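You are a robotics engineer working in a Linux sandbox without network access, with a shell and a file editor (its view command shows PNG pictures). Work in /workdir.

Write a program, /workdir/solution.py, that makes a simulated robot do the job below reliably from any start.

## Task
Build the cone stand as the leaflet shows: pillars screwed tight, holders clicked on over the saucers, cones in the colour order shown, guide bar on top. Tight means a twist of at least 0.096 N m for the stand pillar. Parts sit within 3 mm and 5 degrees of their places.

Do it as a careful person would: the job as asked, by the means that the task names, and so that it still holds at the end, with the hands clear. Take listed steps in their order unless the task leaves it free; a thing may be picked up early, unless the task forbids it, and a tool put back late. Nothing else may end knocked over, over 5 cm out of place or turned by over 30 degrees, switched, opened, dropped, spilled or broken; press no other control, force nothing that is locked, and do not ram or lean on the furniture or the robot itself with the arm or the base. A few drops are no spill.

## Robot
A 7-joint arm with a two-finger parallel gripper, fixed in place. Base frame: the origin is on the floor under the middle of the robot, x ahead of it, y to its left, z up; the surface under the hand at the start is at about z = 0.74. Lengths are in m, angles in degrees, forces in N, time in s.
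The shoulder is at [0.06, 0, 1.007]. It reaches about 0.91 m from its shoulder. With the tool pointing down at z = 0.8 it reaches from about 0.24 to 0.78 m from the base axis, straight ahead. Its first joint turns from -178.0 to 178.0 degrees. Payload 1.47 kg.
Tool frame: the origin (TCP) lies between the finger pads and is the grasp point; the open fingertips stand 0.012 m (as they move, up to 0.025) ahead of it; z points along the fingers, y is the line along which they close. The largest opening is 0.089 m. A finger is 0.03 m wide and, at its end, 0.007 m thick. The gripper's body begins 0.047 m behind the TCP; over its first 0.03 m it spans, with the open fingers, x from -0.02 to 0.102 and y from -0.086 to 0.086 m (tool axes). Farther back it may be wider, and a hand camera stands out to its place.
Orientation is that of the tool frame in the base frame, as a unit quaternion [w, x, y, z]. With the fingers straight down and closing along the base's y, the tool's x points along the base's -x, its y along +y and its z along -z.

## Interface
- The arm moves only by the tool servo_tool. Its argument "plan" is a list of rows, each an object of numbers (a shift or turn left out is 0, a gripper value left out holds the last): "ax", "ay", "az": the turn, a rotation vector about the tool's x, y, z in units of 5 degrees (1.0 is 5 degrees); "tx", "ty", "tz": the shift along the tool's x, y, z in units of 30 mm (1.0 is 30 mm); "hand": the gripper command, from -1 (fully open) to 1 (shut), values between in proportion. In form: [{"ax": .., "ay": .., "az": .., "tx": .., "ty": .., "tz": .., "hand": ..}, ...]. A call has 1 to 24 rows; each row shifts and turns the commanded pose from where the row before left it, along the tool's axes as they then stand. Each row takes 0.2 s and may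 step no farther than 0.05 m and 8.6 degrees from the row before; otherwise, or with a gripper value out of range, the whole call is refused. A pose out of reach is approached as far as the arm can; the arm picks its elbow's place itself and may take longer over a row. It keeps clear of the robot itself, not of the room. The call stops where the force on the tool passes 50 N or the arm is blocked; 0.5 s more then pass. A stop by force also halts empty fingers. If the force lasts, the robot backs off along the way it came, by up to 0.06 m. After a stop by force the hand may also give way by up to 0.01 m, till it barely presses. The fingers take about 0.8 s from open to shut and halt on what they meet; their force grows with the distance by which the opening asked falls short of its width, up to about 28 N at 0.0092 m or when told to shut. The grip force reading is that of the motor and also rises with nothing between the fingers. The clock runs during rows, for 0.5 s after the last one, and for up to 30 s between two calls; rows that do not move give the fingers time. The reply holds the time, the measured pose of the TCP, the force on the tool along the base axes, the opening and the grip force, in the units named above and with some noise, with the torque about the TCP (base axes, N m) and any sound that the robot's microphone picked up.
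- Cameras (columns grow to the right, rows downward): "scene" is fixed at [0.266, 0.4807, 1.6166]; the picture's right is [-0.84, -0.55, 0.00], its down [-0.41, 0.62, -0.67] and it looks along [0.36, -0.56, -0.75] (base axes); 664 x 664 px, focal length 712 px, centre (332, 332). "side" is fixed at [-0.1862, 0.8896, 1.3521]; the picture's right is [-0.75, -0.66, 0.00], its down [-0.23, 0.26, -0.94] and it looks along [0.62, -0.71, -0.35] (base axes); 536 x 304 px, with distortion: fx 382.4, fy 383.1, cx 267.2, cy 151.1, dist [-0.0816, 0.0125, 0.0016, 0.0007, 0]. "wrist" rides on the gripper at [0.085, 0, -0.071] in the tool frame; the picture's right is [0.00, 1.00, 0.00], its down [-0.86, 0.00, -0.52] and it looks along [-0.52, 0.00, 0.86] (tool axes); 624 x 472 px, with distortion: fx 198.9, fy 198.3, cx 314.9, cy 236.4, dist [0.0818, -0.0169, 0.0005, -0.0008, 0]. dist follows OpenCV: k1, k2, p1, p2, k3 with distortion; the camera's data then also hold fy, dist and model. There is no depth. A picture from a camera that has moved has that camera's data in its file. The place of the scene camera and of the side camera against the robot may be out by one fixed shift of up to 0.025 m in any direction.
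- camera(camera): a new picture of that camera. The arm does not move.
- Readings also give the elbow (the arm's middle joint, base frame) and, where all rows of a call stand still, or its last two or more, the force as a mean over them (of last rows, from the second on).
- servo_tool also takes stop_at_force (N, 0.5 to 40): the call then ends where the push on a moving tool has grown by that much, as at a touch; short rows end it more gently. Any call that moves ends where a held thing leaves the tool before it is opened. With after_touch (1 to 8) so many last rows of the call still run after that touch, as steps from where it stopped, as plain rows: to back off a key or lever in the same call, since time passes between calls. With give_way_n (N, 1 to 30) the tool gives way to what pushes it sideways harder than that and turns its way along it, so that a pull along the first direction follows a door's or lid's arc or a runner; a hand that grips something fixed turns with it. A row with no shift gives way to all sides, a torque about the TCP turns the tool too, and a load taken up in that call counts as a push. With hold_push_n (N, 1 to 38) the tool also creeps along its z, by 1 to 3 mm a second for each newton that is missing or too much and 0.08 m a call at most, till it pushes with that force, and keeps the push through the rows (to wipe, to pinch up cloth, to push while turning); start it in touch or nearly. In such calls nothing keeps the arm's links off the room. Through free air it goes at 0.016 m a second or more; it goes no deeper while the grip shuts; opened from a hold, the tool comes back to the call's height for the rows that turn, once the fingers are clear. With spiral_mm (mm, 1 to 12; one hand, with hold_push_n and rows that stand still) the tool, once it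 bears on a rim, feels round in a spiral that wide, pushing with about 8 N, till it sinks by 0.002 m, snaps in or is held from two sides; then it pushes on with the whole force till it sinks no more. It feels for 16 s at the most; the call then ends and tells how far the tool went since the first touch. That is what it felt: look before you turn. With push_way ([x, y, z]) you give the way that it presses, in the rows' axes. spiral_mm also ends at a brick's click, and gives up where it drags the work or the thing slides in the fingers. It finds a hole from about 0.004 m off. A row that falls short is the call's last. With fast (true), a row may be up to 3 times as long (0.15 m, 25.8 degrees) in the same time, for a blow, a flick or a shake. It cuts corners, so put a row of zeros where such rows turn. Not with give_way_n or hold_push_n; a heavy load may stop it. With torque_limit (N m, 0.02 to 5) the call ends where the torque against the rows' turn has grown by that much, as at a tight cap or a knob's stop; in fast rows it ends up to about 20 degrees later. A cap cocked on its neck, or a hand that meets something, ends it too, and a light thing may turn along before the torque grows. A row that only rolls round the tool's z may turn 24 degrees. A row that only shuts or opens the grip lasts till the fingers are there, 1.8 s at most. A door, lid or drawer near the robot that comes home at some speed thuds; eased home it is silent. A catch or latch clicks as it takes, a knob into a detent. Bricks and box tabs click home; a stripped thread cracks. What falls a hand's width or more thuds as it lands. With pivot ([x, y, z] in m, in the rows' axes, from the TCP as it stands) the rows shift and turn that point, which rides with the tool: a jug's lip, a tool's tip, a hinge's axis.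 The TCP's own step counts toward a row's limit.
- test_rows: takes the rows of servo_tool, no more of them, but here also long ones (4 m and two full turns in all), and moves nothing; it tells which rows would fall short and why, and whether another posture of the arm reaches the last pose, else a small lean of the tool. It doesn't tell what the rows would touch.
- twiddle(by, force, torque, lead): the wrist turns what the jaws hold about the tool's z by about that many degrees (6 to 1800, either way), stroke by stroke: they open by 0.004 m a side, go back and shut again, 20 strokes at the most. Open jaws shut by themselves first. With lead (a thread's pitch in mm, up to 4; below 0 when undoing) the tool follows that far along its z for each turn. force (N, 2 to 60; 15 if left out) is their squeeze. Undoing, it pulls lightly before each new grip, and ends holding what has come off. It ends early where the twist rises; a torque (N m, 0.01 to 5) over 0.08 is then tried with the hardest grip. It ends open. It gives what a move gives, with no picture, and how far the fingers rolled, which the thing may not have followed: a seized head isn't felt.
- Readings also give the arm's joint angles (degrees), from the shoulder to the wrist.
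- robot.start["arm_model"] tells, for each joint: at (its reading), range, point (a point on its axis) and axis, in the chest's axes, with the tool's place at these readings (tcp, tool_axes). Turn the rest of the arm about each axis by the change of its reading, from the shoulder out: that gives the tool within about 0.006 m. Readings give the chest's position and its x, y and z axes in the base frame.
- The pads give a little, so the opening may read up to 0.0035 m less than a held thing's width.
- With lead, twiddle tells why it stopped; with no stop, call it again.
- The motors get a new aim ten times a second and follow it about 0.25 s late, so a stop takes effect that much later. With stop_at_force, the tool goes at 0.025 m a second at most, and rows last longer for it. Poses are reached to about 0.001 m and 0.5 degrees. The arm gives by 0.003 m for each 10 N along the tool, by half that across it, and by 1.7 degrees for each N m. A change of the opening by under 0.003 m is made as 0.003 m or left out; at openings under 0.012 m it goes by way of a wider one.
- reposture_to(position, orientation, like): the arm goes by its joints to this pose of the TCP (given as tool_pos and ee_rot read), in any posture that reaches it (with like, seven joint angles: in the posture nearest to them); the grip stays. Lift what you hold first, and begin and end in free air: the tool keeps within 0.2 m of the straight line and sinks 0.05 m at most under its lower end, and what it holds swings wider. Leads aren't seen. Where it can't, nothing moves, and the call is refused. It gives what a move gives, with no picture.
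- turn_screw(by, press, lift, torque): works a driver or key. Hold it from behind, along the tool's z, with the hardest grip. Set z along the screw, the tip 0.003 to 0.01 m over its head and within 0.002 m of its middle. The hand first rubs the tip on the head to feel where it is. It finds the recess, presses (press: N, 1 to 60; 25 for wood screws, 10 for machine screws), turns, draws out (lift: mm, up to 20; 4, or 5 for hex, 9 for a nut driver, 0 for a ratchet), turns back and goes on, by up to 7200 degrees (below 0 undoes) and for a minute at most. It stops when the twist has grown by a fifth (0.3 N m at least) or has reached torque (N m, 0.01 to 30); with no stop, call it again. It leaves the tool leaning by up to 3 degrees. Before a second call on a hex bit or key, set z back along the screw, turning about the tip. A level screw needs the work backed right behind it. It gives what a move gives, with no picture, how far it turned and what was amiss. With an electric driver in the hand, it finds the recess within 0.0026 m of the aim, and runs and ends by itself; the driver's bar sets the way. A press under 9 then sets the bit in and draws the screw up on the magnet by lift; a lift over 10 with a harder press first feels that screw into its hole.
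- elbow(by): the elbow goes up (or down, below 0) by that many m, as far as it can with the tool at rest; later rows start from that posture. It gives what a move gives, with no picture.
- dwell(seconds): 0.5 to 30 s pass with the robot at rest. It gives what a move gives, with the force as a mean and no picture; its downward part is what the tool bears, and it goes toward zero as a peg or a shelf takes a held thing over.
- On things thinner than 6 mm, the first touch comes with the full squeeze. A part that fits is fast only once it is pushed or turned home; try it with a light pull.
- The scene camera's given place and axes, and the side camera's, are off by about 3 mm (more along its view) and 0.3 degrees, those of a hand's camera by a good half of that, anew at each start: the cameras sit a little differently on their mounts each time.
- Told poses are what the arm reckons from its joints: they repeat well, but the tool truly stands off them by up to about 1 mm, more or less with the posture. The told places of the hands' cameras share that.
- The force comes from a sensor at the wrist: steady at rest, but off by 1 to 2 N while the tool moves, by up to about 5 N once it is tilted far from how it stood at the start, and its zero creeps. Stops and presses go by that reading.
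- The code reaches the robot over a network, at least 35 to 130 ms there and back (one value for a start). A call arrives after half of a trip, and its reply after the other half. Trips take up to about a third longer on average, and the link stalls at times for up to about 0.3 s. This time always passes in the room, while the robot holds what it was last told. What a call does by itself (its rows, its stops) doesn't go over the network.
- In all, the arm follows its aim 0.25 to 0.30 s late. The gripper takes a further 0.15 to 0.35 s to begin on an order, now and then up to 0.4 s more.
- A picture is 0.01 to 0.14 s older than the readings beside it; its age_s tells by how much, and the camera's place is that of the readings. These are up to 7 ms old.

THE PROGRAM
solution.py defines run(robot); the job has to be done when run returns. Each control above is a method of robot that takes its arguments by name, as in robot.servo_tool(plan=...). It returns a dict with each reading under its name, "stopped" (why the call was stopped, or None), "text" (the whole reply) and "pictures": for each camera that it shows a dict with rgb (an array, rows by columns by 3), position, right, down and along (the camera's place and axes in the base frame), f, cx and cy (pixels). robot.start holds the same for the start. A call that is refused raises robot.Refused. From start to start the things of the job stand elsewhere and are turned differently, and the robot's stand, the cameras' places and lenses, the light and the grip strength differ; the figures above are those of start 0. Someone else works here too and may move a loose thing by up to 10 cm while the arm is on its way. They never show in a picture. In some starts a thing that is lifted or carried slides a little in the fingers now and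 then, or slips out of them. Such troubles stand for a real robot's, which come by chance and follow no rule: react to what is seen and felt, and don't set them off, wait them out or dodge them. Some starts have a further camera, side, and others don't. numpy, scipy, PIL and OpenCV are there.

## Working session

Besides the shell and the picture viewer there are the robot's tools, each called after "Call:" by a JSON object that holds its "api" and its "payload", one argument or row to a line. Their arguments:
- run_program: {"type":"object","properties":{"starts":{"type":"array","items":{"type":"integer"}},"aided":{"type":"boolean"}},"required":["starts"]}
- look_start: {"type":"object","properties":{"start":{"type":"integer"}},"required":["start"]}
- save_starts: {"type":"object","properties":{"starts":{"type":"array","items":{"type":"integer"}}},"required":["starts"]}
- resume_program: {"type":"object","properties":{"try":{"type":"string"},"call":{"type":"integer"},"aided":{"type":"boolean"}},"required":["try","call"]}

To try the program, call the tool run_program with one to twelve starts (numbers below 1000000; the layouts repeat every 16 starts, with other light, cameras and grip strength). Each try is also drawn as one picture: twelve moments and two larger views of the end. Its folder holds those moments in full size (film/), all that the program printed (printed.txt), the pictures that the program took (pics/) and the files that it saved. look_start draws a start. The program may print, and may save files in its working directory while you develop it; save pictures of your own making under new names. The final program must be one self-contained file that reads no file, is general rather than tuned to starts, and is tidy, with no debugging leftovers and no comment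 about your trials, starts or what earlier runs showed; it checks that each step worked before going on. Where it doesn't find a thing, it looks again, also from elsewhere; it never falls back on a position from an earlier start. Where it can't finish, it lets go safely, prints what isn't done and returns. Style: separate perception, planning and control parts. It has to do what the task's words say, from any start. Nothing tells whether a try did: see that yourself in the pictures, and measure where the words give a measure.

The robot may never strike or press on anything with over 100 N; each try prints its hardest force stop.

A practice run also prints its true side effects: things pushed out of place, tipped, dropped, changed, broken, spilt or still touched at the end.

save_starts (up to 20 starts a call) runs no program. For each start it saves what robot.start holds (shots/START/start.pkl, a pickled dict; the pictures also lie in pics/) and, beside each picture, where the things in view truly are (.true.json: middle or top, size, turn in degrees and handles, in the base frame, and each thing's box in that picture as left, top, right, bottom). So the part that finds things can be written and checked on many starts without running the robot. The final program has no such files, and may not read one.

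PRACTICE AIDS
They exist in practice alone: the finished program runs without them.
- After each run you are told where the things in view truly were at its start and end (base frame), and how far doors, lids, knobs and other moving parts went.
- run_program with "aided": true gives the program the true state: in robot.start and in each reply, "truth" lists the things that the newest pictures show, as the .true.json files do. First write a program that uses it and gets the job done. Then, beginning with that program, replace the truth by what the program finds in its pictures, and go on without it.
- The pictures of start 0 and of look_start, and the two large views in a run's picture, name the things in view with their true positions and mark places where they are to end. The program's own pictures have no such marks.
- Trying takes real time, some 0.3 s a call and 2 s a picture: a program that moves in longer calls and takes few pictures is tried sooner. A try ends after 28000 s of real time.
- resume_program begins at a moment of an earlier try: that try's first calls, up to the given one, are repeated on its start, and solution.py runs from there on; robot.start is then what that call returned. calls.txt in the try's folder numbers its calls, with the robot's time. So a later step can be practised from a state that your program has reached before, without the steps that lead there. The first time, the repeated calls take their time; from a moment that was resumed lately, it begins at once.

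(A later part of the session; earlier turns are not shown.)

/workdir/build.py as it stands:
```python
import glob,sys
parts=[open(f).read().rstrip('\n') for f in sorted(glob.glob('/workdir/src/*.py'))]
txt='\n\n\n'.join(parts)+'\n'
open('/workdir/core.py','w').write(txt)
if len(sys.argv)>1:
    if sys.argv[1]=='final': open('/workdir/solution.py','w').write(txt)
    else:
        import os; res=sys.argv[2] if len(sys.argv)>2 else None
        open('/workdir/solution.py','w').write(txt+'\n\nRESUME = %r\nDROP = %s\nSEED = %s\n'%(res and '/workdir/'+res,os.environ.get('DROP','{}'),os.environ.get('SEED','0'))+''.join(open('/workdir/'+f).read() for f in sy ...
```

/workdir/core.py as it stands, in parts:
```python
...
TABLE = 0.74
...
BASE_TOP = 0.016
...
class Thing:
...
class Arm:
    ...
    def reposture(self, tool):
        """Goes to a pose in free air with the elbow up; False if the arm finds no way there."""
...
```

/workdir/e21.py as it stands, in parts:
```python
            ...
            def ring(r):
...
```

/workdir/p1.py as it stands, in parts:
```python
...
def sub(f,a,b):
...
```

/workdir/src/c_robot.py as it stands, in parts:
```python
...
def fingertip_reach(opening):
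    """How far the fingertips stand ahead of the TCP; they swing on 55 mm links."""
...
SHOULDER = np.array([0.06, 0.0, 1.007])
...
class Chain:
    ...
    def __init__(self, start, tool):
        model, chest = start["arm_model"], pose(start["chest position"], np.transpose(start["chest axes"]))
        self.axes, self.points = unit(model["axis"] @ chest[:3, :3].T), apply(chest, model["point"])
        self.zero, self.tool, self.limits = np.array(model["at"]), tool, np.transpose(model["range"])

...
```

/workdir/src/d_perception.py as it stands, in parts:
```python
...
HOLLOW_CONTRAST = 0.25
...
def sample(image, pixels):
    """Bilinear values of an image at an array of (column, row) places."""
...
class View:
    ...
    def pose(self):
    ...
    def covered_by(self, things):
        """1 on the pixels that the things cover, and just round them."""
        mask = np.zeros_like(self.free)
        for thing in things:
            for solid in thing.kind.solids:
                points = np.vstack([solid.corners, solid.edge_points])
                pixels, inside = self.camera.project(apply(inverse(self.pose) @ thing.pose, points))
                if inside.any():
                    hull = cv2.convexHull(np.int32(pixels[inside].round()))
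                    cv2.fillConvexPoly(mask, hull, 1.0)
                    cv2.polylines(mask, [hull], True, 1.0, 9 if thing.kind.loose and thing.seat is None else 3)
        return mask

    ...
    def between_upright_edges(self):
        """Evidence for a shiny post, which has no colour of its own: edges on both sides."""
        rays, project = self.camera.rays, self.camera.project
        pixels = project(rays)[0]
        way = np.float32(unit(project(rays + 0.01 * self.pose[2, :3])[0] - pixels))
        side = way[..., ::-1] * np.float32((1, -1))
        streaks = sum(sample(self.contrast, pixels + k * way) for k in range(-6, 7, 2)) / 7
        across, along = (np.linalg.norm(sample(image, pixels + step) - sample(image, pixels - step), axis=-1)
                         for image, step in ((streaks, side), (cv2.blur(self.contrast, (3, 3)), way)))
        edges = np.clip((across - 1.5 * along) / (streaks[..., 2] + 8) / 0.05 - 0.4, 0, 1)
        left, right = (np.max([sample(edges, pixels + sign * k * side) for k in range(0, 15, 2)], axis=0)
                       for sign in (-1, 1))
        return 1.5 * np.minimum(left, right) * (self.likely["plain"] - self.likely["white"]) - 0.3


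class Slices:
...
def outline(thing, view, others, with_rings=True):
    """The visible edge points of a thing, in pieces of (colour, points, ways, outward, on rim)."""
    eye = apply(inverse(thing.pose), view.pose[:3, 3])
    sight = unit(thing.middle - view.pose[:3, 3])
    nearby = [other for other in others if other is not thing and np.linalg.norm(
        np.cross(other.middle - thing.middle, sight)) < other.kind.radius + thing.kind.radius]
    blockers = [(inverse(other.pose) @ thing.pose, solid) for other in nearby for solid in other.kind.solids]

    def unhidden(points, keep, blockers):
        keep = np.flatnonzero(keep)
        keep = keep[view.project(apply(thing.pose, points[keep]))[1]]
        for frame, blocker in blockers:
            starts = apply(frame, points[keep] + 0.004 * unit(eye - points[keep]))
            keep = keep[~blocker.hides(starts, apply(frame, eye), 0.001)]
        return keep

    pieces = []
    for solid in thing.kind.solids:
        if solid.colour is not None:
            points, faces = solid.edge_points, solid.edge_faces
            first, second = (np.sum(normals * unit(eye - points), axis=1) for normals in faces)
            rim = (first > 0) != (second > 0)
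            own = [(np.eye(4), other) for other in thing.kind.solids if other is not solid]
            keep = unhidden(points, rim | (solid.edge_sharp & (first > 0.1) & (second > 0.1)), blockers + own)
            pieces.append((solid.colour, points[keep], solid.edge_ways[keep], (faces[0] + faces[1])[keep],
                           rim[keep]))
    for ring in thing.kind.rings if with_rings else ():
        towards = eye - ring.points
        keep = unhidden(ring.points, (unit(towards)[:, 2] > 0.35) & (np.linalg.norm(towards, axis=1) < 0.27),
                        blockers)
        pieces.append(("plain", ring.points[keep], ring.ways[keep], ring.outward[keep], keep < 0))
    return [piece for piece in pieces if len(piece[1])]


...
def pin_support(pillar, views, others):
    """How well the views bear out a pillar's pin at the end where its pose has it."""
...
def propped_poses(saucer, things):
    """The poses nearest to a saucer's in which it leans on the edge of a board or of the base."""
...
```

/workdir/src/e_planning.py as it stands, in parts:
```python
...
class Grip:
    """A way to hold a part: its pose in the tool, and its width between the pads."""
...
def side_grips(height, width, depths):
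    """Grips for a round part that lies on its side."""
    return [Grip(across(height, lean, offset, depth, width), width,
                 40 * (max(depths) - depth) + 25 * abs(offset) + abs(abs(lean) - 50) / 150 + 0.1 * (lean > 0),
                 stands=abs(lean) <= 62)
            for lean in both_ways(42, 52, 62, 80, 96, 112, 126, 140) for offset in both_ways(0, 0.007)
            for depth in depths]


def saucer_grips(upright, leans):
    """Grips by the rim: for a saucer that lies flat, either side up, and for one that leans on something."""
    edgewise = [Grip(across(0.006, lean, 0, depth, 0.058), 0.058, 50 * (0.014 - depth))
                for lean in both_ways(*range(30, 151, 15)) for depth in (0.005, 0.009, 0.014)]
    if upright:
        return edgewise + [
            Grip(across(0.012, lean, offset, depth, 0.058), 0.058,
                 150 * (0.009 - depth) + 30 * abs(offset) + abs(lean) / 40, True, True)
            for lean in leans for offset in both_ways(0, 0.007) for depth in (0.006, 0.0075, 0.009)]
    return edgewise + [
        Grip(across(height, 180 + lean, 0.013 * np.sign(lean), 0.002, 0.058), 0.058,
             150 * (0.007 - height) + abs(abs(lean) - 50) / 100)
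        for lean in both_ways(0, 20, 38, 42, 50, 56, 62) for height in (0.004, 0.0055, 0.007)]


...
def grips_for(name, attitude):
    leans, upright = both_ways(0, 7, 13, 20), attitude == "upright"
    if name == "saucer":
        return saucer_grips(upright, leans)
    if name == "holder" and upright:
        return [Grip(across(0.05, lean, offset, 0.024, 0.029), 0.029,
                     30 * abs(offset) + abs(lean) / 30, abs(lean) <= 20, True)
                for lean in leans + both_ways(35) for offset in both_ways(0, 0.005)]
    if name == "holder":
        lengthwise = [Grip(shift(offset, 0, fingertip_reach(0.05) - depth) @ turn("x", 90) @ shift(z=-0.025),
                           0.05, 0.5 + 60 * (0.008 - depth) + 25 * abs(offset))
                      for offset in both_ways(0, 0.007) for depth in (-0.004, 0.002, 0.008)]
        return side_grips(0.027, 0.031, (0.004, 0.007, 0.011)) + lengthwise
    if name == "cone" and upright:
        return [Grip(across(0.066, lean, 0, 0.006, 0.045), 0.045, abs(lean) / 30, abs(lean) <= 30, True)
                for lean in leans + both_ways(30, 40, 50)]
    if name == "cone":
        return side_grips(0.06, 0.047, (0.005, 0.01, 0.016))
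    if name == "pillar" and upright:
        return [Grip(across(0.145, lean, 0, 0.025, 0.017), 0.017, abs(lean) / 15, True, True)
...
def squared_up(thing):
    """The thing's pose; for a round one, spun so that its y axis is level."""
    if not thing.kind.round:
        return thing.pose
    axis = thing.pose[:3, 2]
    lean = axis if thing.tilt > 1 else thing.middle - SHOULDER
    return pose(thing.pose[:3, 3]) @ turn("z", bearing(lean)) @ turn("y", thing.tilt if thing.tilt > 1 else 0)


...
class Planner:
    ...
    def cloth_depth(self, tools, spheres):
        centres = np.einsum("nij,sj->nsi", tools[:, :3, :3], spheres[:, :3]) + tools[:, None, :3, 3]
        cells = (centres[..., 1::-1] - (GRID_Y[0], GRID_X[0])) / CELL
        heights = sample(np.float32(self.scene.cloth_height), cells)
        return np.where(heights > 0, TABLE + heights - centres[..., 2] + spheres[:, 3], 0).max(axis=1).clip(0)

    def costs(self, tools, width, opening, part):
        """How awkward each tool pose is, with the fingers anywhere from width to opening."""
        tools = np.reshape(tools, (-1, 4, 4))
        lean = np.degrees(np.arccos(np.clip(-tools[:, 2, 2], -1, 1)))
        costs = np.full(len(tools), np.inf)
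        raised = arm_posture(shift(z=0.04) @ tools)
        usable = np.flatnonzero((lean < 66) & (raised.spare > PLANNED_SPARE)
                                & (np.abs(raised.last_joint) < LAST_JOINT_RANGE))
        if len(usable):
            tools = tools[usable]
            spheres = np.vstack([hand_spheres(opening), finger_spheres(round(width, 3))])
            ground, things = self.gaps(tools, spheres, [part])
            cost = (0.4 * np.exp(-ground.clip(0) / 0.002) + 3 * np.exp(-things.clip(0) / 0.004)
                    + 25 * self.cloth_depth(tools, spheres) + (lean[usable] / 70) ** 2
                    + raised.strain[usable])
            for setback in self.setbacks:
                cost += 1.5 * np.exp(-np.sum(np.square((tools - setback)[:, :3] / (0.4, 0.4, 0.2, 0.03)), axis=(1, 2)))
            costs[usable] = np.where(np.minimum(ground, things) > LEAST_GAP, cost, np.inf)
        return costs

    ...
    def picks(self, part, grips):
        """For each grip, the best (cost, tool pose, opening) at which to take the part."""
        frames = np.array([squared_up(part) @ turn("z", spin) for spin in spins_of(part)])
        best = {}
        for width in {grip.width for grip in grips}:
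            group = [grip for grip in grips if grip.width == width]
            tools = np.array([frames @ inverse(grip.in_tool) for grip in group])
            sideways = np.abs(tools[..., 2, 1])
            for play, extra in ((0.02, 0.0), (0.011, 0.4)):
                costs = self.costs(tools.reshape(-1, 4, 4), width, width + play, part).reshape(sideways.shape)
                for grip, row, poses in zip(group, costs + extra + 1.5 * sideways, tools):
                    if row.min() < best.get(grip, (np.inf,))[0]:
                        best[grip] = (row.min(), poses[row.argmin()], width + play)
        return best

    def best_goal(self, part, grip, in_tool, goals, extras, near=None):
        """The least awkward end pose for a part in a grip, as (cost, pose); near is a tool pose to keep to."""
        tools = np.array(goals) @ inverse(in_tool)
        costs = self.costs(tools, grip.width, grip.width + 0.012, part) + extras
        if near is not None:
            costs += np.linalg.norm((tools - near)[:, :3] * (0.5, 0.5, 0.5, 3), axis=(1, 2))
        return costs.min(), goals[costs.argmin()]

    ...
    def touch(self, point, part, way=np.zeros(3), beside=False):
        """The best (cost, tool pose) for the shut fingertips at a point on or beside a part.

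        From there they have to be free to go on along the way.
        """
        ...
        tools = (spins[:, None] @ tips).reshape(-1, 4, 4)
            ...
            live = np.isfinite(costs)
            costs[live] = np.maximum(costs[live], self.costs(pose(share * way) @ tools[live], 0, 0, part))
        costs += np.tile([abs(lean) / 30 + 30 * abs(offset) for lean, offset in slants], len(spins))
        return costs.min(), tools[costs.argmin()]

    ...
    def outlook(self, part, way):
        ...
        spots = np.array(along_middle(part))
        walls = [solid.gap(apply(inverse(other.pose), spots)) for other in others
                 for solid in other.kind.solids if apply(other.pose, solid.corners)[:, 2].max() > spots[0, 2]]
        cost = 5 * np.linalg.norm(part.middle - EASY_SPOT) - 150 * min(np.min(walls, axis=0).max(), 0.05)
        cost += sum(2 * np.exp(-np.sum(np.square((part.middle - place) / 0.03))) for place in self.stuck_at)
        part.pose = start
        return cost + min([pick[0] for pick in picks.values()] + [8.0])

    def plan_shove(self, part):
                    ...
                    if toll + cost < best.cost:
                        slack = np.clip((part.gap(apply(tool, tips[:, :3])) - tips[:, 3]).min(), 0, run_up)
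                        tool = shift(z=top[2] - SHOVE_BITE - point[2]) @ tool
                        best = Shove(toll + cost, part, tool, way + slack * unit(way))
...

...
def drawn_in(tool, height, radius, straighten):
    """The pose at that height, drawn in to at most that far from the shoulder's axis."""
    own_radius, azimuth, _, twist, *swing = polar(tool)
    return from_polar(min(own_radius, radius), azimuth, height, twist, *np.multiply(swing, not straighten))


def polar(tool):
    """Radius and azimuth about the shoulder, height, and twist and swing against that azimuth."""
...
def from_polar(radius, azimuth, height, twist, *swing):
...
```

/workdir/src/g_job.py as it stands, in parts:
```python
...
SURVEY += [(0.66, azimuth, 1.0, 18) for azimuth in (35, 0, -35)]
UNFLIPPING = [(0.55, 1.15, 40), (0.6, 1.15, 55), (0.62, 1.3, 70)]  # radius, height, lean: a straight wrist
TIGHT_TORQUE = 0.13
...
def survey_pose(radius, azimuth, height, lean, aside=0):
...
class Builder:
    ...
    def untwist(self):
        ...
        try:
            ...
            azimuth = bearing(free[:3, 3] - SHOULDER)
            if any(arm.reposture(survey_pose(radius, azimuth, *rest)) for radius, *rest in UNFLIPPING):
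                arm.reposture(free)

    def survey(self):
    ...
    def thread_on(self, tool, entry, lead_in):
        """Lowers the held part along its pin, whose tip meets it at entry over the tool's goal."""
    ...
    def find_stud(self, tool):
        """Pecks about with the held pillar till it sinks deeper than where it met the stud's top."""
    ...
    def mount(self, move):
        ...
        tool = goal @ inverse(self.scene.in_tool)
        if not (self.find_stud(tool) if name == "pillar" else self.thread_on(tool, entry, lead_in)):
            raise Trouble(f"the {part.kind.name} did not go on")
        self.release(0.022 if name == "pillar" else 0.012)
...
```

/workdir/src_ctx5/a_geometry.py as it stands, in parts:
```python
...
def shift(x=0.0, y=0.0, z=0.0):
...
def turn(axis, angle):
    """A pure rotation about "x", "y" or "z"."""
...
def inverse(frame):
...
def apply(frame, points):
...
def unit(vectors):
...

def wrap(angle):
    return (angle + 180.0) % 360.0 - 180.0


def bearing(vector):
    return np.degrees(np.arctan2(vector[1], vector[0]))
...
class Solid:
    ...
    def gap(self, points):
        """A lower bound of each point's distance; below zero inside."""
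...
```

```bash
cd /workdir && sed -n 401,800p src/d_perception.py
```

```text
def normal_equations(rows):
    """Least squares for one view's rows, allowing that blur swells or shrinks the whole rim."""
    weights = rows[:, 1] / (1 + len(rows) / 60)
    columns = np.c_[rows[:, 3:], rows[:, 0], rows[:, 2] > 0]
    sums = columns.T @ (columns * weights[:, None])
    sums -= np.outer(sums[-1], sums[-1]) / (sums[-1, -1] + 1.5)
    return sums[:12, :12], sums[:12, 12]


def fit(priors, views, others, reaches=COARSE, calibrate=False):
    """Moves things so that their outlines meet the edges in the views.

    priors maps each thing to the stiffness with which it is tied to its present pose.
    With calibrate, the error of the camera's mount is fitted along with them.
    """
    things, camera = list(priors), views[0].camera
    size = 6 * len(things) + 6
    moved = np.zeros(size)
    moved[-6:] = *camera.error[:3, 3], *rotation_between(np.eye(4), camera.error)
    ties = np.zeros((size, size))
    for k, thing in enumerate(things):
        ties[6 * k:6 * k + 6, 6 * k:6 * k + 6] = priors[thing]
    ties[-6:, -6:] = stiffness(np.eye(4), [0.003] * 3, [0.2] * 3)
    free = slice(0, size if calibrate else size - 6)
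    for step_count, reach in enumerate(reaches):
        if step_count % 2 == 0:
            outlines = {thing: [outline(thing, view, others, reach <= 0.003) for view in views]
                        for thing in things}
        normal, pull = ties.copy(), -ties @ moved
        for k, thing in enumerate(things):
            per_view = [measure_edges(thing, view, pieces, reach)
                        for view, pieces in zip(views, outlines[thing])]
            index = np.r_[6 * k:6 * k + 6, size - 6:size]
            for rows in per_view:
                more_normal, more_pull = normal_equations(rows)
                normal[np.ix_(index, index)] += more_normal
                pull[index] += more_pull
            rows = np.vstack(per_view)
            thing.match = confirmed_share(rows, thing.pose)
            thing.support = rows[:, 1].sum() / (len(rows) + 10)
        step = np.zeros(size)
        step[free] = np.linalg.solve(normal[free, free], pull[free])
        moved += step
        for k, thing in enumerate(things):
            middle = pose(thing.kind.middle)
            thing.pose = nudged(thing.pose @ middle, step[6 * k:6 * k + 6]) @ inverse(middle)
        camera.error = nudged(camera.error, step[-6:])


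def best_fit(thing, trials, views, others, is_possible=lambda copy: True):
    """Fits copies of a thing from trials of (pose, prior, reaches); the first is favoured."""
    others = [other for other in others if other is not thing]
    copies = [Thing(thing.kind, frame, slack=thing.slack) for frame, _, _ in trials]
    for copy, (_, prior, reaches) in zip(copies, trials):
        fit({copy: prior}, views, others, reaches)
    return max(copies, key=lambda copy: copy.support * (1.2 if copy is copies[0] else is_possible(copy)))


def in_sight(thing, view):
    return view.project(apply(thing.pose, thing.kind.solids[0].edge_points))[1].mean()


def bare_rim(thing, view, others):
    """How much of a thing's rim has bare ground just inside it: overall, and on the worst side."""
    pieces = [piece for piece in outline(thing, view, others, False) if piece[0] == thing.kind.colour]
    if not pieces or thing.kind.colour == "plain":
        return 0.0, 0.0
    _, points, _, outward, rim = pieces[0]
    inner, outer = (view.project(apply(thing.pose, points + depth * unit(outward)))[0]
                    for depth in (-0.005, 0.008))
    bare = sample(view.likely["table"] + view.likely["wood"], inner)
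    if thing.kind.colour == "white":  # white outside of the rim is as wrong
        bare = np.maximum(bare, sample(view.likely["white"], outer))
    sides = by_sides(unit(outer - inner)) * rim[:, None]
    return bare @ rim / (rim.sum() + 3), (bare @ sides / (sides.sum(axis=0) + 2)).max()


def is_shown(thing, view, others):
    """Whether a view from near by shows the thing at its pose."""
    rows = measure_edges(thing, view, outline(thing, view, others), FINE[-1])
    match = confirmed_share(rows, thing.pose)
    if thing.kind.colour in CONE_COLOURS + ("plain",):  # their rims take on the ground's colour
        return match > (0.15 if thing.kind.colour == "plain" else 0.12)
    return match > (0.15 if thing.kind.plate else 0.085) and bare_rim(thing, view, others)[1] < 0.5


def wall_contrast(saucer, view):
    """How unevenly a saucer's upper side is shaded from its middle outwards: its hollow shows a wall."""
    top = 0.0 if saucer.attitude == "upturned" else 0.012
    rings = np.array([lathe((radius, top), sides=24) for radius in np.arange(0.015, 0.0261, 0.001)])
    pixels, seen = view.project(apply(saucer.pose, rings))
    shades = np.log(sample(view.contrast[..., 2], pixels) + 4)
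    spans = np.ptp(shades, axis=0)[seen.all(axis=0)]
    return np.percentile(spans, 70) if len(spans) > 6 else None


def pin_support(pillar, views, others):
    """How well the views bear out a pillar's pin at the end where its pose has it."""
    pieces = [[piece for piece in outline(pillar, view, others) if piece[1][:, 2].min() > 0.16]
              for view in views]
    rows = np.vstack([measure_edges(pillar, view, some, FINE[1]) for view, some in zip(views, pieces)])
    return rows[:, 1].sum() / (len(rows) + 5)


def turned_over(part):
    """A part like this one, with its body in the same place but its ends swapped."""
    height = part.kind.solids[0].corners[:, 2].max()
    return Thing(part.kind, part.pose @ shift(z=height) @ turn("x", 180), slack=part.slack)


def best_views(thing, views, count=4):
    """The views that show the thing from nearest by."""
    seeing = [view for view in views if in_sight(thing, view) > 0.3]
    return sorted(seeing, key=lambda view: np.linalg.norm(view.pose[:3, 3] - thing.middle))[:count]


def clashes(thing, others):
    """Whether the thing would take up the same room as one of the others."""
    middle = thing.kind.solids[0].corners.mean(axis=0)
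    core = apply(thing.pose, np.vstack([middle, (thing.kind.solids[0].corners + middle) / 2]))
    return any(other.kind.bulk.gap(apply(inverse(other.pose), core)).min() < -0.002
               for other in others if other.kind.colour != "wood" or thing.kind.colour == "wood")


def level_under(point, things):
    """The height of the table, a board or the base under a point."""
    spot = np.array([point[0], point[1], TABLE + 0.004])
    plates = [thing.kind.solids[0] for thing in things if thing.kind.plate and thing.gap(spot) < 0]
    return TABLE + max((plate.corners[:, 2].max() for plate in plates), default=0.0)


def laid_flat(thing, level):
    """The pose nearest to the thing's in which it rests on a level surface."""
    swing = min((tilt - thing.tilt for tilt in thing.kind.level_tilts), key=abs)
    hinge = unit(np.cross(UP, thing.pose[:3, 2])) * np.radians(swing)
    frame = pose(thing.middle, cv2.Rodrigues(hinge)[0] @ thing.pose[:3, :3]) @ pose(-thing.kind.middle)
    return shift(z=level - apply(frame, thing.kind.corners)[:, 2].min()) @ frame


def propped_poses(saucer, things):
    """The poses nearest to a saucer's in which it leans on the edge of a board or of the base."""
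    radius, foot = saucer.kind.corners[:, 0].max(), saucer.pose[:3, 3]
    for plate in (thing for thing in things if thing.kind.plate):
        solid = plate.kind.solids[0]
        gaps = solid.normals @ apply(inverse(plate.pose), foot) + solid.offsets
        side = np.argmax(gaps - np.abs(solid.normals[:, 2]))
        if -0.005 < gaps[side] < radius:
            tilt = np.arctan2(solid.corners[:, 2].max(), max(gaps[side], 0) + radius)
            downhill = bearing(plate.pose[:3, :3] @ solid.normals[side])
            yield (shift(*foot[:2], TABLE + radius * np.sin(tilt)) @ turn("z", downhill)
                   @ turn("y", np.degrees(tilt)))


def settle(thing, views, others):
    """Takes the thing to rest on what is under it, unless the views speak against that."""
    level = level_under(thing.middle, others) if thing.kind.loose else TABLE
    flat = Thing(thing.kind, laid_flat(thing, level), slack=FLAT)
    corners = apply(flat.pose, thing.kind.corners) + 0.004 * UP
    sunk = thing.kind.loose and any(other.gap(corners).min() < -0.002
                                    for other in others if not other.kind.loose)
    rests = [flat] if abs(flat.middle[2] - thing.middle[2]) < 0.006 and not sunk else []
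    if thing.kind.name == "saucer":
        rests += [Thing(thing.kind, frame, slack=(0.0005, 1.0)) for frame in propped_poses(thing, others)]
    for rest in rests:
        fit({rest: resting_stiffness(rest)}, views, others, reaches=(0.003, 0.002, 0.001, 0.001))
    best = max(rests, key=lambda rest: rest.match, default=thing)
    alike = angle_between(best.pose[:3, 2], thing.pose[:3, 2]) < 6
    if best.match > (0.7 if alike else 0.9) * thing.match or not thing.kind.loose:
        thing.pose, thing.match, thing.slack = best.pose, best.match, best.slack


def find(kind, count, slices, known, earlier, may_have_fallen):
    """Up to count things of a kind, apart from the known things. Earlier poses serve as hints."""
    seeds = [(1.0, rest, place) for rest, place in search(kind, slices, 2 * count + 1)]
    if kind.name == "pillar":
        seeds += [(1.4, kind.rests[0], board.pose @ shift(*peg))
                  for board in known if board.kind.name == "pillar board" for peg in PEGS]
    starts = [(favour, Thing(kind, place @ turn("z", flip) @ rest.frame, slack=rest.slack), known)
              for favour, rest, place in seeds for flip in rest.flips]
    unmounted = [thing for thing in known if thing.seat is None]  # a part may sit over mounted ones
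    starts += [(1.1, Thing(kind, thing.pose, slack=thing.slack), unmounted) for thing in earlier]
    if may_have_fallen:
        starts += [(0.9, thing, unmounted) for thing in search_fallen(kind, slices, known, count + 6)]
    trials = []
    for favour, thing, rivals in starts:
        views = best_views(thing, slices.views)
        if views and not clashes(thing, rivals):
            fit({thing: resting_stiffness(thing)}, views, known)
            if thing.match > kind.least_match and not clashes(thing, rivals):
                trials.append((favour * thing.match, thing, views))
    found = []
    for _, thing, views in sorted(trials, key=lambda trial: -trial[0]):
        if len(found) < count and not clashes(thing, found):
            settle(thing, views, known)
            found.append(thing)
    return found


def lettering_in_front(base, views):
    """Whether the base's lettering lies along its frame's -y edge rather than along its +y edge."""
    strip = np.dstack(np.meshgrid(np.arange(-0.1, 0.1, 0.001), np.arange(0.041, 0.048, 0.001), [BASE_TOP]))
    ink = []
    for side in (-1, 1):
        wiggles = []
        for view in best_views(base, views):
            pixels, seen = view.project(apply(base.pose, strip * (1, side, 1)))
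            shades = np.log(sample(view.contrast[..., 2], pixels) + 4)
            wiggles.append(np.abs(shades[:, 2:] - shades[:, :-2])[seen[:, 2:] & seen[:, :-2]])
        ink.append(np.median(np.concatenate(wiggles)))
    return ink[0] > ink[1]


def read_colour_order(leaflet, views):
    """The cones' colours from left to right in the leaflet's drawing of the finished stand."""
    panel = np.dstack(np.meshgrid(np.arange(0.005, 0.097, 0.001), np.arange(0.04, 0.095, 0.001), [0.0]))
    amounts = np.zeros((len(CONE_COLOURS),) + panel.shape[:2])
    for view in views:
        pixels, seen = view.project(apply(leaflet.pose @ LEAFLET_FACE, panel))
        if seen.all():
            amounts += [sample(view.likely[colour], pixels) for colour in CONE_COLOURS]
    columns = ndimage.gaussian_filter1d(amounts.sum(axis=1), 4, axis=1)
    places = columns.argmax(axis=1)
    if columns.max(axis=1).min() < 3 or np.diff(np.sort(places)).min() < 10:
        return None
    return [CONE_COLOURS[k] for k in np.argsort(places)]


class Scene:
    """What is known of the things on the table and in the hand."""

    def __init__(self):
        self.things = []
        self.held = self.in_tool = self.as_grasped = None
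        self.doubted = []  # places at which a thing seemed to be gone
        self.bare_table = self.cloth_height = np.zeros((len(GRID_X), len(GRID_Y)))

    def one(self, name):
        return next((thing for thing in self.things if thing.kind.name == name), None)

    def loose(self, name):
        return [thing for thing in self.things if thing.kind.name == name and thing.seat is None]

    def mounted(self, name=None):
        return [thing for thing in self.things
                if thing.seat is not None and name in (None, thing.kind.name)]

    def missing(self):
        return [kind.name for kind in KINDS.values()
                if sum(thing.kind is kind for thing in self.things) < kind.count]

    def take_stock(self, views, hints=()):
        """Finds anew every thing that is neither mounted nor held; hints are where one may have fallen."""
        slices, known = Slices(views), []
        held = [self.held] if self.held else []
        for kind in KINDS.values():
            count = kind.count - sum(thing.kind is kind for thing in self.mounted() + held)
            earlier = [thing for thing in self.loose(kind.name) if thing is not self.held]
            hinted = [hint for hint in hints if hint.kind is kind]
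            found = find(kind, count, slices, known, earlier + hinted, bool(hinted)) if count else []
            if held and kind.loose:  # what it hides is taken to be still there
                found = (found + [thing for thing in earlier if not clashes(thing, found)])[:count]
            if earlier and not kind.loose:
                for thing in found:
                    turned = earlier[0].pose[:3, 0] @ thing.pose[:3, 0] < 0 and kind.plate
                    earlier[0].pose = thing.pose @ turn("z", 180 * turned)
                found = earlier
            known += found
            if kind.name == "base":
                self.follow_base()
                known += self.mounted()
        self.things = known + held
        self.bare_table = slices.at("table", 0.0) > 0.3
        self.cloth_height = np.max([height * (slices.at("cloth", height) > 0.5)
                                    for height in (0.012, 0.026, 0.04, 0.055)], axis=0)

    def calibrate(self, views):
        """Fits the camera's mount on the large flat things, and tells the base's front."""
        plates = [thing for thing in self.things if thing.kind.plate]
        for _ in range(2):
            for thing in plates:
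                thing.pose = laid_flat(thing, TABLE)
            priors = {thing: resting_stiffness(thing) for thing in plates}
            fit(priors, views, self.things, calibrate=True)
        base = self.one("base")
        if not lettering_in_front(base, views):
            base.pose = base.pose @ turn("z", 180)

    def follow_base(self):
        for thing in self.mounted():
            thing.pose = self.one("base").pose @ thing.seat

    def doubt(self, thing):
        """Notes that a thing seems gone; False if it seemed so before and was found there again."""
        first = all(np.linalg.norm(thing.middle - place) > 0.005 for place in self.doubted)
        self.doubted.append(thing.middle)
        return first

    def moved_part(self, view):
        """A loose part whose place now shows bare ground, or None."""
        for part in self.things:
            if part.kind.loose and part.seat is None and part is not self.held:
                if bare_rim(part, view, self.things)[0] > 0.85 and self.doubt(part):
                    return part
        return None

    def adopt(self, thing, fitted, view):
        """Gives a thing its fitted pose, unless the view leaves a doubt that it is still there."""
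        others = [other for other in self.things if other is not thing]
        if not is_shown(fitted, view, others) and self.doubt(thing):
            return False
        thing.pose, thing.match = fitted.pose, fitted.match
        return True

    def track_base(self, views):
        """Fits the base anew from close views; False if the last one does not show it there."""
        base = self.one("base")
        trial = base.pose, resting_stiffness(base, 0.005, 10.0), COARSE
        shown = self.adopt(base, best_fit(base, [trial], views, self.things), views[-1])
        self.follow_base()
        return shown

    def refine(self, part, views):
        """Fits a loose part anew from close views; False if the last one does not show it there."""
        height, tilt = np.minimum(part.slack, (0.0015, 4.0))
        frames = [part.pose] + [shift(*offset) @ part.pose for offset in lathe((0.005, 0), sides=4)]
        trials = [(frame, stiffness(frame, (0.003, 0.003, height), (tilt, tilt, 8.0)), FINE)
                  for frame in frames]
        return self.adopt(part, best_fit(part, trials, views, self.things), views[-1])

    def tell_ends(self, part, views):
        """Swaps a part's ends if close views show that they were mixed up; True if it did."""
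        swapped, others = turned_over(part), [thing for thing in self.things if thing is not part]
        if part.kind.name == "saucer":
            contrast = wall_contrast(part, views[-1])
            wrong = contrast is not None and (contrast > HOLLOW_CONTRAST) == (part.attitude == "upturned")
        else:
            wrong = (part.kind.name == "pillar" and part.attitude == "lying"
                     and pin_support(swapped, views, others) > 1.5 * pin_support(part, views, others) + 0.03)
        if wrong:
            part.pose = swapped.pose
        return wrong

    def confirm_seated(self, part, seat, view):
        """Whether a part that was let go is seen on its seat, rather than beside or over it."""
        seated = self.one("base").pose @ seat
        trial = seated, stiffness(seated, (0.0015, 0.0015, 0.0005), (0.5, 0.5, 1.0)), FINE
        best = best_fit(part, [trial], [view], self.things)
        part.match, part.slack = best.match, (0.003, 6.0)
        others = [other for other in self.things if other is not part]
        return is_shown(best, view, others) and distance(best.pose, seated) < 0.004

    def grasp(self, part, tool):
        """Notes a part as held; the pads have centred it and squared it up between them."""
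        frame = inverse(tool) @ part.pose @ pose(part.kind.middle)
        way = frame[:3, 0 if part.kind.name == "bar" else 2]
        if abs(way[1]) < 0.7:
            swing = np.cross(way, unit(way * (1, 0, 1)))
        else:
            swing = np.cross(way, (0, np.sign(way[1]), 0))
        centred = pose(frame[:3, 3] * (1, 0, 1), cv2.Rodrigues(swing)[0] @ frame[:3, :3])
        self.held = part
        self.in_tool = self.as_grasped = centred @ pose(-part.kind.middle)

    def release(self, tool):
        self.held.pose = tool @ self.in_tool
        self.held = None

    def note_sag(self, tool, sag):
        """The held part has been felt to hang that much lower than was thought."""
        self.in_tool = inverse(tool) @ shift(z=-sag) @ tool @ self.in_tool

    def track_held(self, view):
        """Checks the held part's pose in the tool: it can slide and swing between the pads."""
        held, tool = self.held, view.tool
        pads = shift(z=fingertip_reach(view.opening) - 0.008)
        slips = [shift(x=-0.004), shift(x=0.004)] + [shift(z=z) for z in (0.004, 0.009, 0.016, 0.024)]
        slips += [pads @ turn("y", angle) @ inverse(pads) for angle in (-8, 8)]
        frame = tool @ self.in_tool
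        firm = stiffness(frame, (0.0003, 0.0003, 0.0003), (0.2, 0.3, 0.2), tool)
        slack = stiffness(frame, (0.003, 0.0003, 0.004), (0.5, 6.0, 0.5), tool)
        trials = [(frame, firm, FINE[2:]), (frame, slack, COARSE), (frame, slack, FINE)]
        trials += [(tool @ slip @ self.in_tool, slack, FINE) for slip in slips]
        least_depth = apply(self.as_grasped, held.kind.middle)[2] - 0.0015  # it cannot slide upwards
        best = best_fit(held, trials, [view], self.things,
                        lambda copy: apply(inverse(tool), copy.middle)[2] > least_depth)
        held.pose, held.match, held.support = best.pose, best.match, best.support
        self.in_tool = inverse(tool) @ held.pose
```

```bash
cd /workdir && cp -r src src_ctx6 && awk 'length>105{print FILENAME":"FNR": "length}' src/*.py; python build.py; python -m pyflakes core.py 2>&1 | head; python - <<'E'
import re,ast
t=open('/workdir/core.py').read()
names=set()
for n in ast.walk(ast.parse(t)):
    if isinstance(n,(ast.FunctionDef,ast.ClassDef)): names.add(n.name)
    if isinstance(n,ast.Name) and isinstance(n.ctx,ast.Store) and n.id.isupper(): names.add(n.id)
    if isinstance(n,ast.Attribute) and isinstance(n.ctx,ast.Store): names.add(n.attr)
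for k in sorted(names):
    if len(re.findall(r'\b'+k+r'\b',t))<2: print('unused',k)
E
cat dev.py | head -150; cat p1.py
```

```text
src/c_robot.py:89: 107
src/d_perception.py:149: 111
src/d_perception.py:171: 109
src/d_perception.py:298: 109
src/d_perception.py:315: 110
src/d_perception.py:316: 106
src/d_perception.py:320: 109
src/d_perception.py:564: 106
src/d_perception.py:602: 107
src/d_perception.py:653: 107
src/d_perception.py:736: 106
src/d_perception.py:739: 109
src/e_planning.py:56: 110
src/e_planning.py:63: 109
src/e_planning.py:87: 109
src/e_planning.py:123: 110
src/e_planning.py:234: 110
src/e_planning.py:252: 119
src/e_planning.py:267: 110
src/e_planning.py:274: 111
src/e_planning.py:422: 106
src/e_planning.py:451: 110
src/e_planning.py:453: 108
src/e_planning.py:472: 107
src/e_planning.py:533: 107
src/g_job.py:7: 107
src/g_job.py:205: 106
python3.13: No module named pyflakes
unused __post_init__
unused run
unused wrap
# ---------------- development logging (not part of the final program) ----------------
import pickle as _pk, time as _time, traceback as _tb, os as _os
_JL = open('joints.txt', 'w', buffering=1); _LOG = open('log.txt', 'w', buffering=1); _ST = dict(n=0, truth=[], calls=0, clock=0, t0=_time.time())
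_TR = []
def L(*a): print('%4d %6.1f' % (_ST['calls'], _ST['clock']), *a, file=_LOG)
_NM = {'leaflet': 'leaflet', 'pillar board': 'pillar parts', 'cone board': 'cone parts', 'base': 'stand base', 'pillar': 'stand pillar', 'bar': 'bar', 'saucer': 'saucer', 'holder': 'holder'}
def _err(t):
    c = [x for x in _ST['truth'] if _NM.get(t.kind.name, 'overlocker') in x['name']]
    if not c: return '%s m%.2f at %s tilt %.0f' % (t.kind.name, t.match, t.middle.round(3), t.tilt)
    b = min(c, key=lambda x: np.linalg.norm(x['centre'] - t.middle))
    y = ' yaw %.1f' % (wrap(2 * (bearing(t.pose[:, 0]) - b['yaw'])) / 2) if t.kind.name in ('base', 'bar') else ''
    return '%s m%.2f err %s tilt %.0f/%s%s' % (t.kind.name, t.match, ((t.middle - b['centre']) * 1000).round(1), t.tilt, b['tilt'], y)
class _Robot:
    def __init__(s, r): s.r = r; s.start = r.start; s.Refused = r.Refused
    def __getattr__(s, name):
        def call(**k):
            if _ST['calls'] > 1600 or _time.time() - _ST['t0'] > 5000: raise RuntimeError('watchdog')
            o = _drop(s, name, k) or getattr(s.r, name)(**k); _JL.write('%d %s %s %s\n' % (_ST['calls'] + 1, name, o.get('tool_pos'), o.get('joint angles'))); _ST['calls'] += 1; _ST['clock'] = o.get('clock', _ST['clock'])
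            if name == 'camera':
                _ST['truth'] = o.get('truth', []); _TR.append(_ST['truth']); _ST['pic'] = o['pictures']['wrist']
            else:
                extra = [l for l in o['text'].split('\n') if not l.startswith(('clock', 'tool_pos', 'ee_rot', 'force', 'mean', 'wrist', 'width', 'grasp', 'joint', 'elbow', 'chest', 'truth', 'stops so far'))]
                if extra or name != 'servo_tool' or set(k) - {'plan'} or 'hand' in k['plan'][0]:
                    L('    ', name, {a: b for a, b in k.items() if a not in ('plan', 'push_way', 'position', 'orientation', 'like')}, o.get('tool_pos'), 'F', o.get('force'), 'w', o.get('width'), 'J2 %.0f J3 %.0f J7 %.0f' % (o['joint angles'][1], o['joint angles'][2], o['joint angles'][6]), re.sub(r'stops so far: \d+, the hardest at \d+ N', '', ' | '.join(extra)).replace('the force on the tool changed by as much as was asked; the commanded pose now lies on the row\'s line, as far along as the tool got','TOUCH')[:330])
            return o
        return call
_DROPPED = collections.Counter(); _RNG = []
def _drop(s, name, k):
    B = _ST.get('B')
    if not _RNG: _RNG.append(np.random.default_rng(int(s.start['pictures']['wrist']['rgb'].sum()) + SEED))
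    if not (B and B.scene.held and _ST.get('fuse') and name == 'servo_tool' and 'tx' in k['plan'][0]): return None
    n = _ST['fuse'] - 1; _ST['fuse'] = max(_ST['fuse'] - len(k['plan']), 0)
    if _ST['fuse']: return None
    fam = family(B.scene.held.kind); _DROPPED[fam] += 1; rows = [dict(r) for r in k['plan'][:n + 3]]
    rows[n]['hand'] = float(np.clip(1 - 2 * (B.arm.opening + 0.012) / OPEN, -1, 1))
    s.r.servo_tool(**dict(k, plan=rows)); o = s.r.servo_tool(plan=[{'hand': 1.0}]); _ST['calls'] += 1
    L('DROPPED', B.scene.held.kind.name, o['tool_pos'])
    return dict(o, stopped='test drop')
def _arm_fuse(s, r, part, tool):
    p, most = DROP.get(family(part.kind), (0, 0)); _ST['fuse'] = 0
    if _DROPPED[family(part.kind)] < most and _RNG[0].random() < p: _ST['fuse'] = int(_RNG[0].integers(2, 46))
def _wrap(cls, name, before=None, after=None):
    f = getattr(cls, name)
    def g(s, *a, **k):
        if before: before(s, *a)
        r = f(s, *a, **k)
        if after: after(s, r, *a)
        return r
    setattr(cls, name, g)
def _state(sc): return dict(things=[(t.kind.name, t.pose, t.slack, t.seat, t is sc.held) for t in sc.things], in_tool=sc.in_tool)
def _looked(s, v):
    B = _ST['B']; _ST['n'] += 1
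    _pk.dump(dict(pic=_ST['pic'], tcp=s.tool[:3, 3], tool=s.tool, opening=s.opening, truth=_ST['truth'], error=s.camera.error, mount=s.camera.mount, table=s.camera.table_colour, **_state(B.scene)), open('v%03d.pkl' % _ST['n'], 'wb'))
    _pk.dump(dict(error=s.camera.error, mount=s.camera.mount, table=s.camera.table_colour, colours=B.colours, bare=B.scene.bare_table, cloth=np.float32(B.scene.cloth_height), **_state(B.scene)), open('s%04d.pkl' % _ST['calls'], 'wb')) if False else None
_wrap(Arm, 'view', after=_looked); _wrap(Scene, 'grasp', after=_arm_fuse)
_wrap(Scene, 'track_base', after=lambda s, r, v: L('  v%d track' % _ST['n'], r, _err(s.one('base'))))
_wrap(Scene, 'refine', after=lambda s, r, t, v: L('  v%d refine' % _ST['n'], r, _err(t)))
_wrap(Scene, 'confirm_seated', after=lambda s, r, t, *a: L('  v%d seated' % _ST['n'], r, _err(t)))
def _pre(s, v): _ST['pre'] = _err(Thing(s.held.kind, v.tool @ s.in_tool))
_wrap(Scene, 'track_held', before=_pre, after=lambda s, r, v: L('  v%d held' % _ST['n'], 's%.2f' % s.held.support, _err(s.held), '<-', _ST['pre'].split('err')[-1]))
def _stock(s, r, v, *a):
    L('STOCK v%d-%d missing' % (_ST['n'] - len(v) + 1, _ST['n']), s.missing(), 'base %.2f' % s.one('base').match if s.one('base') else '')
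    T = {(x['name'], *np.round(np.array(x['centre']) / .01)): x for tr in _TR[-len(v):] for x in tr}; keep = _ST['truth']; _ST['truth'] = list(T.values())
    for t in s.things:
        if t.kind.loose and t.seat is None and t is not s.held and (a and any(h.kind is t.kind for h in a[0]) or t.match < 0.2): L('     ', _err(t), t.middle.round(3))
    for x in T.values():
        if any(n in x['name'] for n in ('saucer', 'cone holder', 'overlocker cone', 'stand pillar', 'guide bar')) and not s.held and min(np.linalg.norm(t.middle - x['centre']) for t in s.things if t.kind.loose) > .006: L('      MISSED', x['name'], x['centre'], x['tilt'])
    _ST['truth'] = keep
_wrap(Scene, 'take_stock', after=_stock)
def _side(s, r, t, v):
    if t.kind.name == 'saucer': L('  ends', r, np.round(wall_contrast(t, v[-1]) or -1, 2))
    if t.kind.name == 'pillar' and t.attitude == 'lying': L('  ends', r, [round(pin_support(x, v, [o for o in s.things if o is not t]), 2) for x in (t, turned_over(t))])
_wrap(Scene, 'tell_ends', after=_side)
def _mv(s, m, *a): L('PICK', m.part.kind.name, m.part.middle.round(3), 'rest' if m.goals else 'mount', 'cost %.1f lean %.0f w %.3f' % (m.cost, angle_between(m.pick[:3, 2], -UP), m.grip.width))
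_wrap(Builder, 'pick', before=_mv); _wrap(Arm, 'shove', before=lambda s, w: L('DRAG', s.tool[:3, 3].round(3), w.round(3)))
_wrap(Arm, 'lower', after=lambda s, r, g, *a: L('   lowered, left %.1f mm, xy off %s' % (r * 1000, ((s.tool - g)[:2, 3] * 1000).round(1))))
def _ckpt(s, *a):
    sc = s.scene; c = s.arm.camera
    _pk.dump(dict(error=c.error, mount=c.mount, table=c.table_colour, colours=s.colours, bare=sc.bare_table, cloth=np.float32(sc.cloth_height), **_state(sc)), open('c%04d.pkl' % _ST['calls'], 'wb')); L('CHECKPOINT')
_wrap(Builder, 'advance', before=_ckpt)
_TS = []
def _ti(s, *a):
    Exception.__init__(s, *a); L('TROUBLE', *a); _TS.append(a[0])
    if not ('test drop' in a[0] or DROP and 'slipped' in a[0]): print('%d T' % _ST['calls'], a[0].replace('a move was stopped: ', '')[:50])
    if len(_TS) > 6 and len(set(_TS[-7:])) < 3 and not any('drop' in x or 'slipped' in x for x in _TS[-7:]): raise RuntimeError('stuck')
Trouble.__init__ = _ti
def _restore(B, f):
    d = _pk.load(open(f, 'rb')); c = B.arm.camera; c.error, c.mount, c.table_colour = d['error'], d['mount'], d['table']
    B.colours = d['colours']; B.scene.bare_table, B.scene.cloth_height = d['bare'], d['cloth']
    B.scene.things = [Thing(KINDS[k], P, slack=sl, seat=se) for k, P, sl, se, h in d['things']]
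    B.explore = lambda: None
_run = run
if DROP: MOST_TROUBLES = 30
def run(robot):
    global RESUME
    robot = _Robot(robot)
    if RESUME:
        def _far(f):
            ls = [l for l in open(_os.path.dirname(f) + '/joints.txt') if '[' in l and int(l.split()[0]) <= int(f[-8:-4])]
            return np.abs(np.array(eval(ls[-1][ls[-1].rindex('['):])) - robot.start['joint angles']).max()
        RESUME = min(['/workdir/' + f.replace('/workdir/', '') for f in RESUME.split(',')], key=_far)
        _ST['calls'] = int(RESUME[-8:-4])
        if 'wrist' not in robot.start.get('pictures', {}): robot.start = dict(robot.start, pictures=robot.r.camera(camera='wrist')['pictures']); _ST['calls'] += 1
    def made(s, *a):
        _ST['B'] = s
        if RESUME: _restore(s, RESUME)
    _wrap(Builder, '__init__', after=made)
    try: _run(robot)
    except Exception: _tb.print_exc(file=_LOG); print(_tb.format_exc().strip().split('\n')[-1][:150])
    L('END real %.0f s cpu %.0f' % (_time.time() - _ST['t0'], _time.process_time())); print('end', _ST['calls'], dict(_DROPPED))
import re
def sub(f,a,b):
    t=open('src/'+f).read(); assert t.count(a)==1,(f,a,t.count(a)); open('src/'+f,'w').write(t.replace(a,b))
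def between(f,a,b,new):
    t=open('src/'+f).read(); i=t.index(a); j=t.index(b,i) if b else len(t); open('src/'+f,'w').write(t[:i]+new+t[j:])
```

```bash
cd /workdir && cat > p2.py <<'E'
from p1 import *
sub('a_geometry.py','''def wrap(angle):
    return (angle + 180.0) % 360.0 - 180.0


''','')
sub('c_robot.py','''        model, chest = start["arm_model"], pose(start["chest position"], np.transpose(start["chest axes"]))
''','''        model = start["arm_model"]
        chest = pose(start["chest position"], np.transpose(start["chest axes"]))
''')
D='d_perception.py'
sub(D,'''            for solid in thing.kind.solids:
                points = np.vstack([solid.corners, solid.edge_points])
''','''            margin = 9 if thing.kind.loose and thing.seat is None else 3
            for solid in thing.kind.solids:
                points = np.vstack([solid.corners, solid.edge_points])
''')
sub(D,'''True, 1.0, 9 if thing.kind.loose and thing.seat is None else 3)''','''True, 1.0, margin)''')
sub(D,'''        across, along = (np.linalg.norm(sample(image, pixels + step) - sample(image, pixels - step), axis=-1)
                         for image, step in ((streaks, side), (cv2.blur(self.contrast, (3, 3)), way)))
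''','''        across, along = (
            np.linalg.norm(sample(image, pixels + step) - sample(image, pixels - step), axis=-1)
            for image, step in ((streaks, side), (cv2.blur(self.contrast, (3, 3)), way)))
''')
sub(D,'''    blockers = [(inverse(other.pose) @ thing.pose, solid) for other in nearby for solid in other.kind.solids]
''','''    blockers = [(inverse(other.pose) @ thing.pose, solid)
                for other in nearby for solid in other.kind.solids]
''')
sub(D,'''            keep = unhidden(points, rim | (solid.edge_sharp & (first > 0.1) & (second > 0.1)), blockers + own)
            pieces.append((solid.colour, points[keep], solid.edge_ways[keep], (faces[0] + faces[1])[keep],
                           rim[keep]))
''','''            crease = solid.edge_sharp & (first > 0.1) & (second > 0.1)
            keep = unhidden(points, rim | crease, blockers + own)
            pieces.append((solid.colour, points[keep], solid.edge_ways[keep],
                           (faces[0] + faces[1])[keep], rim[keep]))
''')
sub(D,'''        keep = unhidden(ring.points, (unit(towards)[:, 2] > 0.35) & (np.linalg.norm(towards, axis=1) < 0.27),
                        blockers)
''','''        plain_to_see = (unit(towards)[:, 2] > 0.35) & (np.linalg.norm(towards, axis=1) < 0.27)
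        keep = unhidden(ring.points, plain_to_see, blockers)
''')
sub(D,'''        rests += [Thing(thing.kind, frame, slack=(0.0005, 1.0)) for frame in propped_poses(thing, others)]
''','''        rests += [Thing(thing.kind, frame, slack=(0.0005, 1.0))
                  for frame in propped_poses(thing, others)]
''')
sub(D,'''    strip = np.dstack(np.meshgrid(np.arange(-0.1, 0.1, 0.001), np.arange(0.041, 0.048, 0.001), [BASE_TOP]))
''','''    along, across = np.arange(-0.1, 0.1, 0.001), np.arange(0.041, 0.048, 0.001)
    strip = np.dstack(np.meshgrid(along, across, [BASE_TOP]))
''')
sub(D,'''"""Finds anew every thing that is neither mounted nor held; hints are where one may have fallen."""''','''"""Finds anew all that is neither mounted nor held; hints are where a part may have fallen."""''')
sub(D,'''            wrong = contrast is not None and (contrast > HOLLOW_CONTRAST) == (part.attitude == "upturned")
        else:
            wrong = (part.kind.name == "pillar" and part.attitude == "lying"
                     and pin_support(swapped, views, others) > 1.5 * pin_support(part, views, others) + 0.03)
''','''            upturned = part.attitude == "upturned"
            wrong = contrast is not None and (contrast > HOLLOW_CONTRAST) == upturned
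        elif part.kind.name == "pillar" and part.attitude == "lying":
            wrong = pin_support(swapped, views, others) > 1.5 * pin_support(part, views, others) + 0.03
        else:
            wrong = False
''')
P='e_planning.py'
sub(P,'''                 40 * (max(depths) - depth) + 25 * abs(offset) + abs(abs(lean) - 50) / 150 + 0.1 * (lean > 0),
                 stands=abs(lean) <= 62)
''','''                 40 * (max(depths) - depth) + 25 * abs(offset) + abs(abs(lean) - 50) / 150
                 + 0.1 * (lean > 0), stands=abs(lean) <= 62)
''')
sub(P,'''"""Grips by the rim: for a saucer that lies flat, either side up, and for one that leans on something."""''','''"""Grips by the rim, for a saucer that lies flat, either side up, or leans on something."""''')
sub(P,'''        lengthwise = [Grip(shift(offset, 0, fingertip_reach(0.05) - depth) @ turn("x", 90) @ shift(z=-0.025),
                           0.05, 0.5 + 60 * (0.008 - depth) + 25 * abs(offset))
''','''        endwise = turn("x", 90) @ shift(z=-0.025)
        lengthwise = [Grip(shift(offset, 0, fingertip_reach(0.05) - depth) @ endwise, 0.05,
                           0.5 + 60 * (0.008 - depth) + 25 * abs(offset))
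''')
sub(P,'''    axis = thing.pose[:3, 2]
    lean = axis if thing.tilt > 1 else thing.middle - SHOULDER
    return pose(thing.pose[:3, 3]) @ turn("z", bearing(lean)) @ turn("y", thing.tilt if thing.tilt > 1 else 0)
''','''    lean, tilt = (thing.pose[:3, 2], thing.tilt) if thing.tilt > 1 else (thing.middle - SHOULDER, 0)
    return pose(thing.pose[:3, 3]) @ turn("z", bearing(lean)) @ turn("y", tilt)
''')
sub(P,'''        return np.where(heights > 0, TABLE + heights - centres[..., 2] + spheres[:, 3], 0).max(axis=1).clip(0)
''','''        depths = np.where(heights > 0, TABLE + heights - centres[..., 2] + spheres[:, 3], 0)
        return depths.max(axis=1).clip(0)
''')
sub(P,'''                cost += 1.5 * np.exp(-np.sum(np.square((tools - setback)[:, :3] / (0.4, 0.4, 0.2, 0.03)), axis=(1, 2)))
''','''                unlike = np.square((tools - setback)[:, :3] / (0.4, 0.4, 0.2, 0.03)).sum(axis=(1, 2))
                cost += 1.5 * np.exp(-unlike)
''')
sub(P,'''                costs = self.costs(tools.reshape(-1, 4, 4), width, width + play, part).reshape(sideways.shape)
''','''                costs = self.costs(tools, width, width + play, part).reshape(sideways.shape)
''')
sub(P,'''"""The least awkward end pose for a part in a grip, as (cost, pose); near is a tool pose to keep to."""''','''"""The least awkward (cost, end pose) for a part in a grip; near is a tool pose to keep to."""''')
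sub(P,'''            costs[live] = np.maximum(costs[live], self.costs(pose(share * way) @ tools[live], 0, 0, part))
''','''            further = self.costs(pose(share * way) @ tools[live], 0, 0, part)
            costs[live] = np.maximum(costs[live], further)
''')
sub(P,'''        walls = [solid.gap(apply(inverse(other.pose), spots)) for other in others
                 for solid in other.kind.solids if apply(other.pose, solid.corners)[:, 2].max() > spots[0, 2]]
''','''        walls = [solid.gap(apply(inverse(other.pose), spots))
                 for other in others for solid in other.kind.solids
                 if apply(other.pose, solid.corners)[:, 2].max() > spots[0, 2]]
''')
sub(P,'''        cost += sum(2 * np.exp(-np.sum(np.square((part.middle - place) / 0.03))) for place in self.stuck_at)
''','''        for place in self.stuck_at:
            cost += 2 * np.exp(-np.sum(np.square((part.middle - place) / 0.03)))
''')
sub(P,'''                        slack = np.clip((part.gap(apply(tool, tips[:, :3])) - tips[:, 3]).min(), 0, run_up)
''','''                        slack = (part.gap(apply(tool, tips[:, :3])) - tips[:, 3]).min().clip(0, run_up)
''')
sub(P,'''    own_radius, azimuth, _, twist, *swing = polar(tool)
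    return from_polar(min(own_radius, radius), azimuth, height, twist, *np.multiply(swing, not straighten))
''','''    own_radius, azimuth, _, twist, *swing = polar(tool)
    return from_polar(min(own_radius, radius), azimuth, height, twist,
                      *np.multiply(swing, not straighten))
''')
G='g_job.py'
sub(G,'''UNFLIPPING = [(0.55, 1.15, 40), (0.6, 1.15, 55), (0.62, 1.3, 70)]  # radius, height, lean: a straight wrist''','''STRAIGHT_WRIST = [(0.55, 1.15, 40), (0.6, 1.15, 55), (0.62, 1.3, 70)]  # radius, height, lean''')
sub(G,'''            if any(arm.reposture(survey_pose(radius, azimuth, *rest)) for radius, *rest in UNFLIPPING):
''','''            if any(arm.reposture(survey_pose(radius, azimuth, *rest))
                   for radius, *rest in STRAIGHT_WRIST):
''')
sub(G,'''        if not (self.find_stud(tool) if name == "pillar" else self.thread_on(tool, entry, lead_in)):
''','''        if not (self.find_stud(tool) if name == "pillar" else self.thread_on(tool, entry, lead_in)):
''')
E
python p2.py; sed -i 's/^_NM = /def wrap(angle): return (angle + 180.0) % 360.0 - 180.0\n_NM = /' dev.py; awk 'length>105{print FILENAME":"FNR": "$0}' src/*.py; grep -l "wrap(" *.py | head -30
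```

```text
src/g_job.py:206:         self.stale = move.failures > 0 or min(abs(part.tilt - tilt) for tilt in part.kind.level_tilts) > 3
core.py
dev.py
dev_probe.py
e8.py
p2.py
p3.py
solution.py
```

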